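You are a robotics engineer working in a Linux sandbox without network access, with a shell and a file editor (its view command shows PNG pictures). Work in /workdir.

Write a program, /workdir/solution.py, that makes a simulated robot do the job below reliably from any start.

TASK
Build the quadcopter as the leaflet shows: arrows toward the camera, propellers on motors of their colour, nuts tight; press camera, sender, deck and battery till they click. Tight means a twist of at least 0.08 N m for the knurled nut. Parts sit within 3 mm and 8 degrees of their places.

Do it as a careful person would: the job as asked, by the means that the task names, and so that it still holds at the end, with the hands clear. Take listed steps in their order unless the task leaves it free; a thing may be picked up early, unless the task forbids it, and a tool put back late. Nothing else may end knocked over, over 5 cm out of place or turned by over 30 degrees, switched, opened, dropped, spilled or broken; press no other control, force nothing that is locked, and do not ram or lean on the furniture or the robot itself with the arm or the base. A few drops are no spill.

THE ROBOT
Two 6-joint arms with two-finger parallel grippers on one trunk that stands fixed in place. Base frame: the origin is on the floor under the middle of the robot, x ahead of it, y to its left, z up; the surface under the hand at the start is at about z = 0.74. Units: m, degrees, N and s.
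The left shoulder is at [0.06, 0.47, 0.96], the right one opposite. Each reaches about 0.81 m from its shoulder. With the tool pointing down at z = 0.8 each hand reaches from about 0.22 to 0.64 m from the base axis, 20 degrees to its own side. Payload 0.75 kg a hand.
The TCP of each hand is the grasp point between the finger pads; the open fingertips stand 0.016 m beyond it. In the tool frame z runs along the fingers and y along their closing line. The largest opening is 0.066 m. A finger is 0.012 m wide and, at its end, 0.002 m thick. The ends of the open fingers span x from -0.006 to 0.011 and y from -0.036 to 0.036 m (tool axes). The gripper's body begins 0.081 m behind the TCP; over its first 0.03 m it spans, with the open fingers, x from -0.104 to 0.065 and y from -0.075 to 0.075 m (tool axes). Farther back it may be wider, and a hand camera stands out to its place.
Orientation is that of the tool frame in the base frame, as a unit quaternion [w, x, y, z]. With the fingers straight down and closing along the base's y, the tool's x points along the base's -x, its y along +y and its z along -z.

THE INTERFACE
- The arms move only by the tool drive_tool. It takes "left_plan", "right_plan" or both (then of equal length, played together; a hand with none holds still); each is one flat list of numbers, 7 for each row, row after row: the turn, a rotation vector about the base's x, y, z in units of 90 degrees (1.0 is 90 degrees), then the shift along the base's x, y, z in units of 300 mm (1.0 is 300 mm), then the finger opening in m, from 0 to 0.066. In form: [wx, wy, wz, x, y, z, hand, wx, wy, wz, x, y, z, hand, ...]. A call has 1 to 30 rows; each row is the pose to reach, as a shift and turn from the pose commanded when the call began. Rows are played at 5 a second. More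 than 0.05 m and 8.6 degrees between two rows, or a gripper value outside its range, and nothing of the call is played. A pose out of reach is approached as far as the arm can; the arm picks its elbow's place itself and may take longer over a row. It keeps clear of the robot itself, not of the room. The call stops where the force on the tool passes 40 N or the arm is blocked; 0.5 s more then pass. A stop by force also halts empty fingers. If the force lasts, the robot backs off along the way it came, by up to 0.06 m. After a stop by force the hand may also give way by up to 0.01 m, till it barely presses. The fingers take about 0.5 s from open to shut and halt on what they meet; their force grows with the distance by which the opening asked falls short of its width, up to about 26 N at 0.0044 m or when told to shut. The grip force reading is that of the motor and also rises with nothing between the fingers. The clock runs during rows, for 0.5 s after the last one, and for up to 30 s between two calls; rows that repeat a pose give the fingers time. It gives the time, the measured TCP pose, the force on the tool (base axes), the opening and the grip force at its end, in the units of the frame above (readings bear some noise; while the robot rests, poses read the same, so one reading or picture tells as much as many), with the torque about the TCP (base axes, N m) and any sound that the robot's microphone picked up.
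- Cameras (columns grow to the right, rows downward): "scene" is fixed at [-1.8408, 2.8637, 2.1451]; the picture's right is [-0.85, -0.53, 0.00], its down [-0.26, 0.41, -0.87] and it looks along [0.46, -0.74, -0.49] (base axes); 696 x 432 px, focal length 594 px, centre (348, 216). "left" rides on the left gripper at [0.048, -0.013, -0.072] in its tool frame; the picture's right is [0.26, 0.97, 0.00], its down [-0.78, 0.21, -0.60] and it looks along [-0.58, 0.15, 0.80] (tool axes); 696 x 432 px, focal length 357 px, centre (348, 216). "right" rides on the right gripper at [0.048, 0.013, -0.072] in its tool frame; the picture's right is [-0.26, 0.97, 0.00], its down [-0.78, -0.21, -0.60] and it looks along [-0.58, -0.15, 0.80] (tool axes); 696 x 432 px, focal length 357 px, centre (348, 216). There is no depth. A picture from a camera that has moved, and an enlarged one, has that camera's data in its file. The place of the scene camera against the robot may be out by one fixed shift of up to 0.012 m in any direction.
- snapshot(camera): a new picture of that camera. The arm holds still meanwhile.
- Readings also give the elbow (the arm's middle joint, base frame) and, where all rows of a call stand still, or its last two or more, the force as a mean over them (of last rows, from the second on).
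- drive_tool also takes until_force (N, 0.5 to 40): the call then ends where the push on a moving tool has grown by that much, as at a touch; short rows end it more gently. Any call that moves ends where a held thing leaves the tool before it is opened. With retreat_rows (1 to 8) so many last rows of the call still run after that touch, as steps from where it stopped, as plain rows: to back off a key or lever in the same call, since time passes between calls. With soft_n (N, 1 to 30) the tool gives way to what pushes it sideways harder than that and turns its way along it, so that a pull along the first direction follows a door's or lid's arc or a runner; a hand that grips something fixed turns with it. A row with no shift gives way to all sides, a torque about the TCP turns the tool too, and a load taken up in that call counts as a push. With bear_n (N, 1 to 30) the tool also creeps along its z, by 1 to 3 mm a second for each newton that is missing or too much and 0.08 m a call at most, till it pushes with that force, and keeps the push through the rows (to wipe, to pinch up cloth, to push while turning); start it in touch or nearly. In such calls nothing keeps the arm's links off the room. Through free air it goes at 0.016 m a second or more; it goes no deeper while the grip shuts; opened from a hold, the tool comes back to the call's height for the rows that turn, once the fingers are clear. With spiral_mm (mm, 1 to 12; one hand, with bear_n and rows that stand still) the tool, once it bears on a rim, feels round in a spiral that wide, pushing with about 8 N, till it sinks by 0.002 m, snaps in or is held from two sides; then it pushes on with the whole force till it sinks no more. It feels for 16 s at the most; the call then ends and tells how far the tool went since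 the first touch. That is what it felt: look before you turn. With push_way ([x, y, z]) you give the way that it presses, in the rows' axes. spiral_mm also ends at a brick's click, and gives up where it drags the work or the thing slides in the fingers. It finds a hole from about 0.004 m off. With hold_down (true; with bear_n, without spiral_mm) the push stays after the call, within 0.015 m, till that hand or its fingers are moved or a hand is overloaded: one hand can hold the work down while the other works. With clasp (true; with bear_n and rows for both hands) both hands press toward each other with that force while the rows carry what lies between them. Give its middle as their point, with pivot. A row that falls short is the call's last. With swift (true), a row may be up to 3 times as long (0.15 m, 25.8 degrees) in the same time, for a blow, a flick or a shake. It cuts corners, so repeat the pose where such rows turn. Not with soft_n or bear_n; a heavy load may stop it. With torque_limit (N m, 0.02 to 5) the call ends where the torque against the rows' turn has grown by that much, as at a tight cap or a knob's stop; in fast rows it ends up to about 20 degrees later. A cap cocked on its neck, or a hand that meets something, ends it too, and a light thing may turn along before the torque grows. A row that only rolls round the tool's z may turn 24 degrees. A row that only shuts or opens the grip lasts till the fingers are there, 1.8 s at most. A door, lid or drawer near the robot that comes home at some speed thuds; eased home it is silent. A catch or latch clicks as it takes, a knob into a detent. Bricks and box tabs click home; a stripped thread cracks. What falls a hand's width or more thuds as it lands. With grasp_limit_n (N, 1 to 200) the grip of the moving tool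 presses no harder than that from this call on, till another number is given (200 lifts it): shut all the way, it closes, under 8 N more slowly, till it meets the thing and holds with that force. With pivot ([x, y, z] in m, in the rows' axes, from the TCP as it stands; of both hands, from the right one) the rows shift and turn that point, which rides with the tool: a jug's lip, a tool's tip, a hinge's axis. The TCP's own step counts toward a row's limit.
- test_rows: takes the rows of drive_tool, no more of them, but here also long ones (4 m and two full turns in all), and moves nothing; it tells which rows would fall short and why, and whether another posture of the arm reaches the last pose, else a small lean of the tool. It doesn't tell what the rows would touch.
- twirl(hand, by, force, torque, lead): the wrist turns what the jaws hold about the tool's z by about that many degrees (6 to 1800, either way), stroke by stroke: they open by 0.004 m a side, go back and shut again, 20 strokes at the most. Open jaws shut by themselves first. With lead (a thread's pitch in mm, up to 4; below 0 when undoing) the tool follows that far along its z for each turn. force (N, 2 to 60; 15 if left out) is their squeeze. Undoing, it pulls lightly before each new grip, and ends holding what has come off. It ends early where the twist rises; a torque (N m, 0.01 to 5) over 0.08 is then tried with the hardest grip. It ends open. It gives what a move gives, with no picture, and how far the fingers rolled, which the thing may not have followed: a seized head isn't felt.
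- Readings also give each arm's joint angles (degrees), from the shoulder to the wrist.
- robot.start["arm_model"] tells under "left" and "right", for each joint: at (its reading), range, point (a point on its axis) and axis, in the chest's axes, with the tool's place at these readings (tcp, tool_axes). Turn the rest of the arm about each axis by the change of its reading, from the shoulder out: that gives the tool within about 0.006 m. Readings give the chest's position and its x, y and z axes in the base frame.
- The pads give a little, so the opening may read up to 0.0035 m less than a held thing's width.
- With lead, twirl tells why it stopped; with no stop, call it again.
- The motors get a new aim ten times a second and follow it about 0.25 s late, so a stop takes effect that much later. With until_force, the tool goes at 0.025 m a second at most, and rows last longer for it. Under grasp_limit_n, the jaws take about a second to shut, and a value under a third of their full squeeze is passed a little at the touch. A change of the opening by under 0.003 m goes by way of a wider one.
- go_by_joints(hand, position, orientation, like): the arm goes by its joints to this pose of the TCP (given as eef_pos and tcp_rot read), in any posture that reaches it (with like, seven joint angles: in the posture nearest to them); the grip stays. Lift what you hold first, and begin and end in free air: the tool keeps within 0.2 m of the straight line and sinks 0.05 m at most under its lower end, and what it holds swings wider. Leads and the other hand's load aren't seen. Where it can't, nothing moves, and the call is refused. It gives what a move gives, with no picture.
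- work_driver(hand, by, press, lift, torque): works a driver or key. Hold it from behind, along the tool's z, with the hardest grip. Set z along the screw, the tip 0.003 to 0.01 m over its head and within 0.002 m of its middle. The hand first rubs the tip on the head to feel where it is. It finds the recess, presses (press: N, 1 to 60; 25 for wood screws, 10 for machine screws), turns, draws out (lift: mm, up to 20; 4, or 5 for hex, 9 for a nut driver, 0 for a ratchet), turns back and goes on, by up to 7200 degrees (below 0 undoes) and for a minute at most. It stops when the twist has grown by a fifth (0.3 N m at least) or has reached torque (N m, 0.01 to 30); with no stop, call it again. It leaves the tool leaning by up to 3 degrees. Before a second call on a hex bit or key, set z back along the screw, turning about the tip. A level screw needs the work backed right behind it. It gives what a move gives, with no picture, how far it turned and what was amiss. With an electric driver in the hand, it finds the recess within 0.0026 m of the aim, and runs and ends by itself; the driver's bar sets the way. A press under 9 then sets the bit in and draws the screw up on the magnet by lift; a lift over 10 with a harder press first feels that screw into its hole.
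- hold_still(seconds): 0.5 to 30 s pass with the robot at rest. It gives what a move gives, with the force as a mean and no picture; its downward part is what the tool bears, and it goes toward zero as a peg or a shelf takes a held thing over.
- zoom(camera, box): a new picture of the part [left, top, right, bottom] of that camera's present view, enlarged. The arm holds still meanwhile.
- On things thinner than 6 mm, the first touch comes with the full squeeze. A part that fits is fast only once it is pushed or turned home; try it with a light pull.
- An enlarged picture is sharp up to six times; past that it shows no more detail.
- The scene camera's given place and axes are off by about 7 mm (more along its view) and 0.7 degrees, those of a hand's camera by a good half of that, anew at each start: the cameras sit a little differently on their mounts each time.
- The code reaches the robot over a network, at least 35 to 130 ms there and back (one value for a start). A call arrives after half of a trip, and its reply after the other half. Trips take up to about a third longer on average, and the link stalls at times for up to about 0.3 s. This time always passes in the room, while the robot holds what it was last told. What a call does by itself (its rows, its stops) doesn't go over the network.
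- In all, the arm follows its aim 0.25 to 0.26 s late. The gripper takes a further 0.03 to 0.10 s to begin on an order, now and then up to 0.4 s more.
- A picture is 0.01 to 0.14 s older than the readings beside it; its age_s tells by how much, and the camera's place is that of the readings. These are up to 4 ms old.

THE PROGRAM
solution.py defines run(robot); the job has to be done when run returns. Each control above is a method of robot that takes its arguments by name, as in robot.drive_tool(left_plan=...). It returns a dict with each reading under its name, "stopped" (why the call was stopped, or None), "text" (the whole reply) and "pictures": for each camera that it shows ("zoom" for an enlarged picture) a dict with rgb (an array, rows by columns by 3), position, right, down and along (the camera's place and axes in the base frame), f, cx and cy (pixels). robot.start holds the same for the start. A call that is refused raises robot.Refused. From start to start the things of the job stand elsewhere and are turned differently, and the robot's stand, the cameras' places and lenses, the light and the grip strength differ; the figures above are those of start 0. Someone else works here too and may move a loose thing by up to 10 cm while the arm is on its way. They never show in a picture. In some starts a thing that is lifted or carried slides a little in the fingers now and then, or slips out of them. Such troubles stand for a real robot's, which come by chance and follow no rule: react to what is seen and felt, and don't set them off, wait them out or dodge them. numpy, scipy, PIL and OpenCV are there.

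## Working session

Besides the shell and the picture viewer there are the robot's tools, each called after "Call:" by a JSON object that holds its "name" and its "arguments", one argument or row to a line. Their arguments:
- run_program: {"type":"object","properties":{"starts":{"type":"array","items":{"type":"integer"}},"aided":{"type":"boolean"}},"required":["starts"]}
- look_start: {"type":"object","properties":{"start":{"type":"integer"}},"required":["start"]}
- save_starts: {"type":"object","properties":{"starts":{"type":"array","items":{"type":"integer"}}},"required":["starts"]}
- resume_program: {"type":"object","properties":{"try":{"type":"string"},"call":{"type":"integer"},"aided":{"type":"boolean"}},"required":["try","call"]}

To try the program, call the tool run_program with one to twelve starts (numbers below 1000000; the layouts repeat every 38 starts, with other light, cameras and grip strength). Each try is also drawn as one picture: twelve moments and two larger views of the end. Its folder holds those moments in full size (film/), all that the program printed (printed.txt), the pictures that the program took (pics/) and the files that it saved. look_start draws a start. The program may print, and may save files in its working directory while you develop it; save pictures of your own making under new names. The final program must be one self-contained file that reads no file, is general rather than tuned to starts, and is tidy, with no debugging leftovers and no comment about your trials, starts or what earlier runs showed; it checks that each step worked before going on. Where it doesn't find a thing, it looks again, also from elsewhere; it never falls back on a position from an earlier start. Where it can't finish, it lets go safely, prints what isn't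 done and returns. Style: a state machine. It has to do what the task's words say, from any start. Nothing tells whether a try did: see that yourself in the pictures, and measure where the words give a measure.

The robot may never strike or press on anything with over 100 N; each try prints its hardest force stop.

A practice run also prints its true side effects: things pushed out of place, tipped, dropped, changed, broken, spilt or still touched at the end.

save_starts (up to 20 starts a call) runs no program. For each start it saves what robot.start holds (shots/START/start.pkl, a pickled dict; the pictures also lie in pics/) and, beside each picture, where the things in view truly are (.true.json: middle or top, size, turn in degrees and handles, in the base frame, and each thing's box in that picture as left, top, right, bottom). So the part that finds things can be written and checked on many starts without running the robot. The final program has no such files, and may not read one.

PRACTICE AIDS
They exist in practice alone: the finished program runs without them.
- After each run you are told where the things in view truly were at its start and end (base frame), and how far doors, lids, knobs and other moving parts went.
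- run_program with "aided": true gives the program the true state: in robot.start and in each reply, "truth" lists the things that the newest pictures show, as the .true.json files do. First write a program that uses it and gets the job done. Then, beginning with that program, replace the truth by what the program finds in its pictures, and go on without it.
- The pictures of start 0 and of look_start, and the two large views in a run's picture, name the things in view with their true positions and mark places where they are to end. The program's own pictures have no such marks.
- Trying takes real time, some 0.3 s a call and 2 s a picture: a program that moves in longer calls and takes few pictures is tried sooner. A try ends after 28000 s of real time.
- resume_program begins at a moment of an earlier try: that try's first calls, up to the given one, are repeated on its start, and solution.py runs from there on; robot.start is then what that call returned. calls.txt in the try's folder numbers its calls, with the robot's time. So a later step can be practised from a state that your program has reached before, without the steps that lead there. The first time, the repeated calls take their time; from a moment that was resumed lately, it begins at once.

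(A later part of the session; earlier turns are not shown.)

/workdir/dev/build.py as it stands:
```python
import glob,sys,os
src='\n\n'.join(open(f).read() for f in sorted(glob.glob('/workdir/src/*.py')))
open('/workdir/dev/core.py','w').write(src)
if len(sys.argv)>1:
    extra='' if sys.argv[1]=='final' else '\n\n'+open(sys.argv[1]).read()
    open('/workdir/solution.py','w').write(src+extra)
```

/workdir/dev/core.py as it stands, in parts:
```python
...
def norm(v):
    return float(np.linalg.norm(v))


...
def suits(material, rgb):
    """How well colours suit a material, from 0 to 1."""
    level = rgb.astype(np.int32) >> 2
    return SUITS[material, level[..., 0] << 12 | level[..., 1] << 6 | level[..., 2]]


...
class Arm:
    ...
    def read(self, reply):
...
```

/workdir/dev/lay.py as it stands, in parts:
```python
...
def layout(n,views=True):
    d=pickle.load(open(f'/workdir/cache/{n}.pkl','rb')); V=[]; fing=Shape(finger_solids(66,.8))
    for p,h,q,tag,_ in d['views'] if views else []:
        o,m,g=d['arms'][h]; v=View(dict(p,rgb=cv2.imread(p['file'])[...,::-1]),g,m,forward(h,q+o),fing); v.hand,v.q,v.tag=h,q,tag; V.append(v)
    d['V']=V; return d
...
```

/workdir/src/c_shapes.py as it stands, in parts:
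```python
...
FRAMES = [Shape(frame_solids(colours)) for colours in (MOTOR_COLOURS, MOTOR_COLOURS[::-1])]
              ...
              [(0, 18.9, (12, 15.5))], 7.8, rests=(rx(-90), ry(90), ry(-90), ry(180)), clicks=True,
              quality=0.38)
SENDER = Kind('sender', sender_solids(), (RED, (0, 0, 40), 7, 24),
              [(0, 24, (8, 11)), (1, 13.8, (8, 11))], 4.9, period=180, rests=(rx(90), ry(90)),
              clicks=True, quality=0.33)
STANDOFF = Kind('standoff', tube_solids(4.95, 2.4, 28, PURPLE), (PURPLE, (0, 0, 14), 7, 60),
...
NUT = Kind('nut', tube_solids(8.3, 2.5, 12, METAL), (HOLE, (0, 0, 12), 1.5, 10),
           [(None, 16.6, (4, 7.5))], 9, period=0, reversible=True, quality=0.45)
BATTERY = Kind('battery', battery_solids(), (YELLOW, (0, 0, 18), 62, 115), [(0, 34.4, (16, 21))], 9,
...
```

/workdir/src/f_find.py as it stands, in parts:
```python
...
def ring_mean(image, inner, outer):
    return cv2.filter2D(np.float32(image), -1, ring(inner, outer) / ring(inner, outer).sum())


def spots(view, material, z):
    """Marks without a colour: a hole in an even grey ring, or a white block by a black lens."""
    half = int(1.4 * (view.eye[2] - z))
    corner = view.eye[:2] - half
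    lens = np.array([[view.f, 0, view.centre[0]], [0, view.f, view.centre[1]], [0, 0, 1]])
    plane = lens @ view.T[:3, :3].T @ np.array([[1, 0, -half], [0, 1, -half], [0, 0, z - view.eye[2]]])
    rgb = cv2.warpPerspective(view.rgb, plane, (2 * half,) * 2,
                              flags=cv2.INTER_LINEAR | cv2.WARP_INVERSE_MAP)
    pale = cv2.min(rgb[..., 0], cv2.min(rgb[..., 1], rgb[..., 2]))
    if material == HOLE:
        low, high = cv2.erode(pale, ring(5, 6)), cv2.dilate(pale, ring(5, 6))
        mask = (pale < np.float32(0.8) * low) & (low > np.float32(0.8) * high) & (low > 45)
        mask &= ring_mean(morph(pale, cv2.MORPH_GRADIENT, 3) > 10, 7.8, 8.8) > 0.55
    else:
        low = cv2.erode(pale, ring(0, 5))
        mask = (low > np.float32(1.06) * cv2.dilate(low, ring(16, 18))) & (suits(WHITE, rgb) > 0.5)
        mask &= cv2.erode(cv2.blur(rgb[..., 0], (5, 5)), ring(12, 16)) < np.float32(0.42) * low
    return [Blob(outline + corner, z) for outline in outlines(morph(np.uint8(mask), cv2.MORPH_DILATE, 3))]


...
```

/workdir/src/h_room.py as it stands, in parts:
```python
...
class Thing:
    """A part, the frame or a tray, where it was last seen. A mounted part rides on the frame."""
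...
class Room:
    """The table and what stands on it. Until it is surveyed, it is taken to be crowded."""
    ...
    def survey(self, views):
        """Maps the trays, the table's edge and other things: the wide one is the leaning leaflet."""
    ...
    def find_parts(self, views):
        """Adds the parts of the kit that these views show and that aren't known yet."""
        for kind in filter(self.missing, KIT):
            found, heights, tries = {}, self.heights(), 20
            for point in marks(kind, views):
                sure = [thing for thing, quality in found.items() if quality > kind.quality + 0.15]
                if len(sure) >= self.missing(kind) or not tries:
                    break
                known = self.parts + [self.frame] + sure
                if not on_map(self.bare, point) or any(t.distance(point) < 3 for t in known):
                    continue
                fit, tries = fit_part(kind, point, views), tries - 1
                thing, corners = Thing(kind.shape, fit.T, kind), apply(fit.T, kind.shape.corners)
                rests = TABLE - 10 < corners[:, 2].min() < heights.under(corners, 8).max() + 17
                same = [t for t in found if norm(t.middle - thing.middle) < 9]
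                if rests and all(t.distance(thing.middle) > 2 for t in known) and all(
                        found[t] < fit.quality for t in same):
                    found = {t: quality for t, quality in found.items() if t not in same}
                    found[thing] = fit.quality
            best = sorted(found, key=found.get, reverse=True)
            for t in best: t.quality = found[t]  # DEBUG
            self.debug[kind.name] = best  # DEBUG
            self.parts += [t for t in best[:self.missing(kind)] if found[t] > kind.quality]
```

View /tmp/m.png

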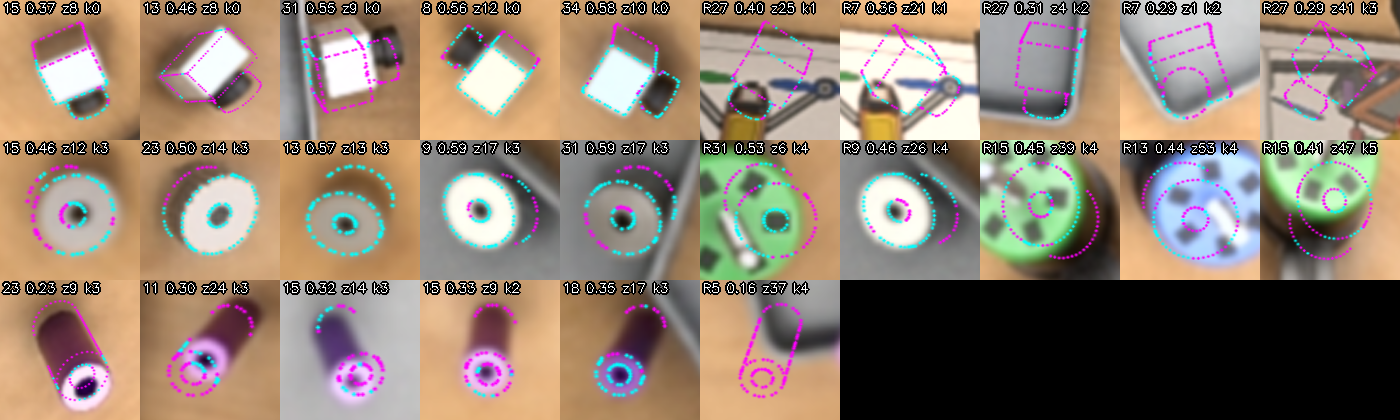

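```bash
cd /workdir/dev && python - <<'E'
s=open('../src/h_room.py').read()
s=s.replace("same = [t for t in found if norm(t.middle - thing.middle) < 9]","same = [t for t in found if norm((t.middle - thing.middle)[:2]) < 9.5]")
s=''.join(l for l in s.splitlines(True) if 'DEBUG' not in l)
open('../src/h_room.py','w').write(s)
s=open('../src/c_shapes.py').read()
s=s.replace("quality=0.38","quality=0.33").replace("quality=0.45","quality=0.42")
open('../src/c_shapes.py','w').write(s)
s=open('../src/f_find.py').read()
s=s.replace("7.8, 8.8) > 0.55\n","7.8, 8.8) > 0.55\n        mask &= ring_mean(suits(GREY, rgb), 4, 7) > 0.5\n")
open('../src/f_find.py','w').write(s)
E
cat > t_det.py <<'E'
from lay import *
NAMES={'power board':'red power board','spacer':'orange stack spacer','flight board':'blue flight board','camera':'white flight camera','sender':'silver video sender','standoff':'purple standoff','deck':'top deck','battery':'yellow flight battery','nut':'knurled nut','blue propeller':'blue propeller','green propeller':'green propeller'}
if __name__=='__main__':
  for n in map(int,sys.argv[1:]):
    d=layout(n); V=d['V']; room=Room(); room.frame=Thing(FRAMES[0],d['F']); room.survey(V); room.find_parts(V)
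    bad=[th.kind.name for th in room.parts if not [t for t in d['truth'] if t['name']==NAMES[th.kind.name] and norm(np.array(t['centre'])*1e3-th.middle)<18]]
    if bad or len(room.parts)!=19: print(n,len(room.parts),bad)
    pickle.dump(dict(ground=room.ground,bare=room.bare,F=d['F'],trays=[t.T for t in room.trays],parts=[(t.kind.name,t.T) for t in room.parts]),open(f'../cache/room{n}.pkl','wb'))
E
python build.py; (python t_det.py $(seq 0 18) & python t_det.py $(seq 19 37); wait)
grep -l slow ../runs/01[2-5]*/out.txt; grep -h -E "^(start|turn|shut|slow)" ../runs/015*/out.txt | cut -c1-230 | tail -42
```

```text
25 19 ['nut', 'nut', 'nut', 'nut']
36 19 ['nut']
../runs/015_start1/out.txt
slow q6 7 tq 0.04 w 0.0 None False [302.24 -24.34 817.73] [('ame', [0.374, -0.122, 0.763], -97.0), ('nut', [0.303, -0.031, 0.784], 123.0)]
slow q6 11 tq -0.02 w 0.0 None False [302.24 -24.34 817.73] [('ame', [0.374, -0.122, 0.763], -97.0), ('nut', [0.303, -0.031, 0.784], 123.0)]
slow q6 15 tq 0.06 w 0.0 None False [302.24 -24.34 817.73] [('ame', [0.374, -0.122, 0.763], -97.0), ('nut', [0.303, -0.031, 0.784], 123.0)]
slow q6 19 tq 0.07 w 0.0 None False [302.24 -24.35 817.65] [('ame', [0.374, -0.122, 0.763], -97.0), ('nut', [0.303, -0.031, 0.784], 123.0)]
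slow q6 23 tq 0.0 w 0.0 None False [301.47 -24.45 818.16] [('ame', [0.374, -0.122, 0.763], -97.0), ('nut', [0.303, -0.031, 0.784], 123.0)]
slow q6 29 tq -0.02 w 0.0 None False [301.72 -24.14 818.15] [('ame', [0.374, -0.122, 0.763], -97.0), ('nut', [0.303, -0.031, 0.784], 123.0)]
slow q6 35 tq 0.01 w 0.0 None False [301.73 -24.03 818.05] [('ame', [0.374, -0.122, 0.763], -97.0), ('nut', [0.303, -0.031, 0.784], 123.0)]
slow q6 41 tq 0.04 w 0.0 None False [301.73 -23.3  818.96] [('ame', [0.374, -0.122, 0.763], -97.0), ('nut', [0.303, -0.031, 0.784], 123.0)]
slow q6 47 tq 0.0 w 0.0 None False [302.   -22.25 819.43] [('ame', [0.374, -0.122, 0.763], -97.0), ('nut', [0.303, -0.031, 0.784], 123.0)]
slow q6 55 tq 0.01 w 0.0 None False [302.1  -23.05 819.05] [('ame', [0.374, -0.122, 0.763], -97.0), ('nut', [0.303, -0.031, 0.784], 123.0)]
slow q6 63 tq 0.01 w 0.0 None False [302.67 -22.56 818.97] [('ame', [0.374, -0.122, 0.763], -97.0), ('nut', [0.303, -0.031, 0.784], 123.0)]
slow q6 70 tq 0.0 w 0.0 None False [301.77 -22.18 819.05] [('ame', [0.374, -0.122, 0.763], -97.0), ('nut', [0.303, -0.031, 0.784], 123.0)]
slow q6 78 tq 0.03 w 0.0 None False [302.33 -22.5  819.05] [('ame', [0.374, -0.122, 0.763], -97.0), ('nut', [0.303, -0.031, 0.784], 123.0)]
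start q6 -1 tq 0.02 w 0.0 None False [ 269.85 -209.13  802.7 ] [('ame', [0.374, -0.122, 0.763], -97.0), ('ler', [0.282, -0.194, 0.774], -127.0)]
turn q6 162 tq 0.01 w 0.0 None False [ 270.8  -209.06  799.76] [('ame', [0.374, -0.122, 0.763], -97.0), ('ler', [0.282, -0.194, 0.774], -127.0)]
shut q6 -166 tq 0.06 w 0.0 None False [ 280.69 -194.34  804.82] [('ame', [0.374, -0.122, 0.763], -97.0), ('ler', [0.282, -0.194, 0.774], -127.0)]
turn q6 162 tq -0.02 w 0.0 None False [ 281.06 -193.65  806.42] [('ame', [0.374, -0.122, 0.763], -97.0), ('ler', [0.282, -0.194, 0.774], -127.0)]
shut q6 -166 tq 0.0 w 0.0 None False [ 280.37 -194.79  802.74] [('ame', [0.374, -0.122, 0.763], -97.0), ('ler', [0.282, -0.194, 0.774], -127.0)]
turn q6 161 tq 0.03 w 0.0 None False [ 282.91 -190.54  802.84] [('ame', [0.374, -0.122, 0.763], -97.0), ('ler', [0.282, -0.194, 0.774], -127.0)]
shut q6 -167 tq -0.05 w 0.0 None False [ 281.14 -191.46  803.55] [('ame', [0.374, -0.122, 0.763], -97.0), ('ler', [0.282, -0.194, 0.774], -127.0)]
turn q6 162 tq -0.02 w 0.0 None False [ 281.63 -190.53  806.18] [('ame', [0.374, -0.122, 0.763], -97.0), ('ler', [0.282, -0.194, 0.774], -127.0)]
shut q6 -167 tq -0.03 w 4.1 None False [ 280.82 -192.57  801.17] [('ame', [0.374, -0.122, 0.763], -97.0), ('ler', [0.282, -0.194, 0.774], -127.0)]
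turn q6 162 tq -0.02 w 4.1 None False [ 281.97 -191.21  800.02] [('ame', [0.373, -0.123, 0.763], -97.0), ('ler', [0.282, -0.195, 0.774], -127.0)]
shut q6 -167 tq -0.07 w 4.1 None False [ 280.46 -191.56  800.54] [('ame', [0.372, -0.123, 0.764], -97.0), ('ler', [0.28, -0.193, 0.774], -127.0)]
turn q6 -21 tq 0.0 w 0.0 stopped in row 8 (right hand): the held thing left the tool; the commanded pose is now the measured one False [ 279.04 -191.76  803.12] [('ame', [0.372, -0.121, 0.763], -99.0), ('ler', [0.278, -0.19, 0.774
shut q6 0 tq 0.04 w 0.0 None False [ 275.35 -196.26  792.34] [('ame', [0.374, -0.121, 0.763], -98.0), ('ler', [0.282, -0.19, 0.774], -115.0)]
slow q6 2 tq -0.03 w 0.0 None False [ 275.28 -196.29  792.33] [('ame', [0.374, -0.121, 0.763], -98.0), ('ler', [0.282, -0.191, 0.774], -115.0)]
slow q6 4 tq 0.01 w 0.0 None False [ 275.38 -196.33  792.26] [('ame', [0.374, -0.121, 0.763], -98.0), ('ler', [0.282, -0.191, 0.774], -115.0)]
slow q6 6 tq -0.03 w 0.0 None False [ 275.38 -196.25  792.28] [('ame', [0.374, -0.121, 0.763], -98.0), ('ler', [0.282, -0.191, 0.774], -115.0)]
slow q6 8 tq -0.01 w 0.0 None False [ 275.46 -196.24  792.15] [('ame', [0.374, -0.121, 0.763], -98.0), ('ler', [0.282, -0.191, 0.774], -115.0)]
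slow q6 12 tq -0.02 w 0.0 None False [ 275.39 -196.03  792.17] [('ame', [0.374, -0.121, 0.763], -98.0), ('ler', [0.282, -0.191, 0.774], -115.0)]
slow q6 16 tq -0.01 w 0.0 None False [ 275.31 -195.95  792.18] [('ame', [0.374, -0.121, 0.763], -98.0), ('ler', [0.282, -0.191, 0.774], -116.0)]
slow q6 20 tq -0.04 w 0.0 None False [ 275.17 -195.91  792.16] [('ame', [0.374, -0.121, 0.763], -98.0), ('ler', [0.282, -0.191, 0.774], -116.0)]
slow q6 24 tq -0.02 w 0.0 None False [ 275.18 -195.89  792.23] [('ame', [0.374, -0.121, 0.763], -98.0), ('ler', [0.282, -0.191, 0.774], -116.0)]
slow q6 30 tq -0.04 w 0.0 None False [ 275.1  -195.9   792.23] [('ame', [0.374, -0.121, 0.763], -98.0), ('ler', [0.282, -0.191, 0.774], -116.0)]
slow q6 36 tq -0.03 w 0.0 None False [ 274.83 -195.82  792.27] [('ame', [0.374, -0.121, 0.763], -98.0), ('ler', [0.282, -0.191, 0.774], -116.0)]
slow q6 43 tq -0.03 w 0.0 None False [ 274.71 -195.62  792.28] [('ame', [0.374, -0.121, 0.763], -98.0), ('ler', [0.282, -0.191, 0.774], -116.0)]
slow q6 49 tq -0.03 w 0.0 None False [ 274.33 -196.09  792.41] [('ame', [0.374, -0.121, 0.763], -98.0), ('ler', [0.282, -0.191, 0.774], -115.0)]
slow q6 57 tq -0.03 w 0.0 None False [ 274.54 -196.1   792.28] [('ame', [0.374, -0.121, 0.763], -98.0), ('ler', [0.282, -0.191, 0.774], -115.0)]
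slow q6 65 tq -0.03 w 0.0 None False [ 274.54 -196.1   792.28] [('ame', [0.374, -0.121, 0.763], -98.0), ('ler', [0.282, -0.191, 0.774], -115.0)]
slow q6 72 tq 0.0 w 0.0 None False [ 274.61 -196.11  792.22] [('ame', [0.374, -0.121, 0.763], -98.0), ('ler', [0.282, -0.191, 0.774], -115.0)]
slow q6 81 tq 0.0 w 0.0 None False [ 274.69 -196.02  792.19] [('ame', [0.374, -0.121, 0.763], -98.0), ('ler', [0.282, -0.191, 0.774], -115.0)]
```

```bash
cd /workdir; grep -h -A75 "PLAN camera" runs/014_start1/out.txt | grep -v -E "^   (held|frame)" | cut -c1-170 | head -45; cat runs/015_start1/printed.txt | tail -5 | cut -c1-600
```

```text
(no output)
```

```bash
cd /workdir; grep -h -E "^(start|turn|shut|slow)" runs/015_start1/out.txt | sed 's/None False//; s/; the commanded.*one//' | cut -c1-200 | sed -n '12,34p'; f=$(grep -l "PLAN camera (" runs/01[2-5]*/out.txt | tail -1); echo $f; grep -h -A60 "PLAN camera" $f | grep -v -E "^   (held|frame)" | cut -c1-130 | head -32; ls $(dirname $f) | tr '\n' ' ' | cut -c1-500
```

```text
turn q6 165 tq -0.01 w 15.6  [300.44 -28.44 798.61] [('ame', [0.377, -0.119, 0.764], -95.0), ('ler', [0.302, -0.03, 0.774], 55.0), ('nut', [0.302, -0.03, 0.785], 120.0)]
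shut q6 -165 tq -0.02 w 15.0  [299.26 -31.18 801.54] [('ame', [0.377, -0.12, 0.764], -94.0), ('ler', [0.302, -0.032, 0.774], 55.0), ('nut', [0.302, -0.032, 0.785], 120.0)]
turn q6 164 tq 0.04 w 15.0  [300.64 -31.05 801.73] [('ame', [0.378, -0.12, 0.764], -95.0), ('ler', [0.303, -0.031, 0.775], 55.0), ('nut', [0.303, -0.031, 0.786], 150.0)]
shut q6 -165 tq 0.01 w 15.6  [301.51 -29.43 798.92] [('ame', [0.378, -0.119, 0.763], -95.0), ('ler', [0.303, -0.031, 0.774], 55.0), ('nut', [0.303, -0.031, 0.784], 150.0)]
turn q6 -126 tq -0.12 w 15.0 stopped in row 3 (right hand): the torque grew by the amount asked False [302.16 -29.   798.82] [('ame', [0.374, -0.122, 0.763], -97.0), ('ler', [0.303, -0.031, 0.774], 52
shut q6 0 tq 0.02 w 0.0  [301.62 -25.5  816.16] [('ame', [0.374, -0.122, 0.763], -97.0), ('nut', [0.303, -0.031, 0.784], 123.0)]
slow q6 2 tq 0.03 w 0.0  [301.56 -25.53 816.35] [('ame', [0.374, -0.122, 0.763], -97.0), ('nut', [0.303, -0.031, 0.784], 123.0)]
slow q6 4 tq 0.04 w 0.0  [302.12 -24.58 817.7 ] [('ame', [0.374, -0.122, 0.763], -97.0), ('nut', [0.303, -0.031, 0.784], 123.0)]
slow q6 6 tq 0.03 w 0.0  [302.25 -24.41 817.72] [('ame', [0.374, -0.122, 0.763], -97.0), ('nut', [0.303, -0.031, 0.784], 123.0)]
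slow q6 7 tq 0.04 w 0.0  [302.24 -24.34 817.73] [('ame', [0.374, -0.122, 0.763], -97.0), ('nut', [0.303, -0.031, 0.784], 123.0)]
slow q6 11 tq -0.02 w 0.0  [302.24 -24.34 817.73] [('ame', [0.374, -0.122, 0.763], -97.0), ('nut', [0.303, -0.031, 0.784], 123.0)]
slow q6 15 tq 0.06 w 0.0  [302.24 -24.34 817.73] [('ame', [0.374, -0.122, 0.763], -97.0), ('nut', [0.303, -0.031, 0.784], 123.0)]
slow q6 19 tq 0.07 w 0.0  [302.24 -24.35 817.65] [('ame', [0.374, -0.122, 0.763], -97.0), ('nut', [0.303, -0.031, 0.784], 123.0)]
slow q6 23 tq 0.0 w 0.0  [301.47 -24.45 818.16] [('ame', [0.374, -0.122, 0.763], -97.0), ('nut', [0.303, -0.031, 0.784], 123.0)]
slow q6 29 tq -0.02 w 0.0  [301.72 -24.14 818.15] [('ame', [0.374, -0.122, 0.763], -97.0), ('nut', [0.303, -0.031, 0.784], 123.0)]
slow q6 35 tq 0.01 w 0.0  [301.73 -24.03 818.05] [('ame', [0.374, -0.122, 0.763], -97.0), ('nut', [0.303, -0.031, 0.784], 123.0)]
slow q6 41 tq 0.04 w 0.0  [301.73 -23.3  818.96] [('ame', [0.374, -0.122, 0.763], -97.0), ('nut', [0.303, -0.031, 0.784], 123.0)]
slow q6 47 tq 0.0 w 0.0  [302.   -22.25 819.43] [('ame', [0.374, -0.122, 0.763], -97.0), ('nut', [0.303, -0.031, 0.784], 123.0)]
slow q6 55 tq 0.01 w 0.0  [302.1  -23.05 819.05] [('ame', [0.374, -0.122, 0.763], -97.0), ('nut', [0.303, -0.031, 0.784], 123.0)]
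slow q6 63 tq 0.01 w 0.0  [302.67 -22.56 818.97] [('ame', [0.374, -0.122, 0.763], -97.0), ('nut', [0.303, -0.031, 0.784], 123.0)]
slow q6 70 tq 0.0 w 0.0  [301.77 -22.18 819.05] [('ame', [0.374, -0.122, 0.763], -97.0), ('nut', [0.303, -0.031, 0.784], 123.0)]
slow q6 78 tq 0.03 w 0.0  [302.33 -22.5  819.05] [('ame', [0.374, -0.122, 0.763], -97.0), ('nut', [0.303, -0.031, 0.784], 123.0)]
start q6 -1 tq 0.02 w 0.0  [ 269.85 -209.13  802.7 ] [('ame', [0.374, -0.122, 0.763], -97.0), ('ler', [0.282, -0.194, 0.774], -127.0)]
runs/014_start23/out.txt
PLAN camera (90, 0)
   see camera 0.13 [-0.07 -0.08 -0.68 -0.86 10.37 -0.14]
   see camera 0.04 [ 0.    0.01  0.54 -2.28  2.14  0.01]
   err [  4.76  -0.55   0.96  -6.21   9.64 -23.29]
   err [  4.67  -0.57   0.74  -6.41   9.93 -23.08]
   err [  4.8   -0.25   0.58  -6.7   10.62 -22.9 ]
   see camera 0.06 [ 0.   -0.03 -2.93  0.07  1.24  0.2 ]
   shut tip [549.89 204.17 775.74] F [-0.6 -0.1 20.6] w 0.0 []
   lifted tip [545.73 197.75 794.2 ] F [ 1.1  0.5 -3.5] w 0.0 []
    high OFF [ 0.31 -2.   -2.45  1.27 -8.81 14.68]
    hover OFF [ 0.17 -1.3  -0.37 -0.39 -7.94  1.27]
   feel0 tip [358.67 -23.17 762.54] F [ 3.5 -7.1 -2. ] w 0.0 []
    feel OFF [  1.42  -1.53  -0.54  -6.8   -6.31 -24.11]
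   down tip [356.4  -23.94 782.47] F [ 4.5 -7.9 -1.7] w 0.0 []
    down OFF [ 1.77 -3.3  -0.26 -4.24 -9.97 -4.41]
   press4 tip [351.3  -18.55 763.12] F [ 2.1 -3.9  0.1] w 0.0 []
    press OFF [  1.59  -3.7   -0.14  -8.68 -15.51 -23.81]
   press8 tip [344.32 -10.63 741.55] F [ 2.1 -3.1 -0.2] w 0.0 []
    press OFF [  1.33  -3.97  -0.75 -16.7  -22.55 -45.39]
   press14 tip [344.06 -10.27 740.85] F [ 1.8 -1.8 18.2] w 0.0 []
    press OFF [  2.21  -6.02  -0.95 -15.81 -22.25 -46.31]
   press22 tip [344.09 -10.27 740.67] F [ 1.   0.  26.7] w 0.0 []
    press OFF [  3.04  -8.2   -0.95 -14.43 -21.76 -46.65]
   pull tip [341.49  -7.5  741.15] F [ 4.2 -6.1 -3.5] w 0.0 []
   back tip [341.63  -7.91 741.02] F [-3.8  8.1 11.6] w 0.0 []
   again tip [341.66  -7.91 741.03] F [ 0.9  0.7 20. ] w 0.0 []
   open tip [340.21 -15.52 744.87] F [ 4.7 -7.2 11.1] w 23.8 []
   see camera 0.0 [ 0.    0.    0.06  1.86 -1.92  0.01]
took 70.51163244247437
PLAN sender None
PLAN standoff (300, 0)
   see standoff 0.79 [  0.02   0.23 -11.59  -0.38  -0.08  -0.11]
calls.txt film film.png img log.pkl out.txt pics printed.txt solution.py v000_powerboard.jpg v001_powerboard.jpg v002_powerboard.jpg v003_held.jpg v004_held.jpg v005_high.jpg v006_hover.jpg v007_feel.jpg v008_feel.jpg v009_down.jpg v010_press.jpg v011_powerboard.jpg v012_spacer.jpg v013_spacer.jpg v014_spacer.jpg v015_held.jpg v016_held.jpg v017_high.jpg v018_hover.jpg v019_feel.jpg v020_feel.jpg v021_feel.jpg v022_feel.jpg v023_feel.jpg v024_feel.jpg v025_feel.jpg v026_feel.jpg v027_feel.jpg v0
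```

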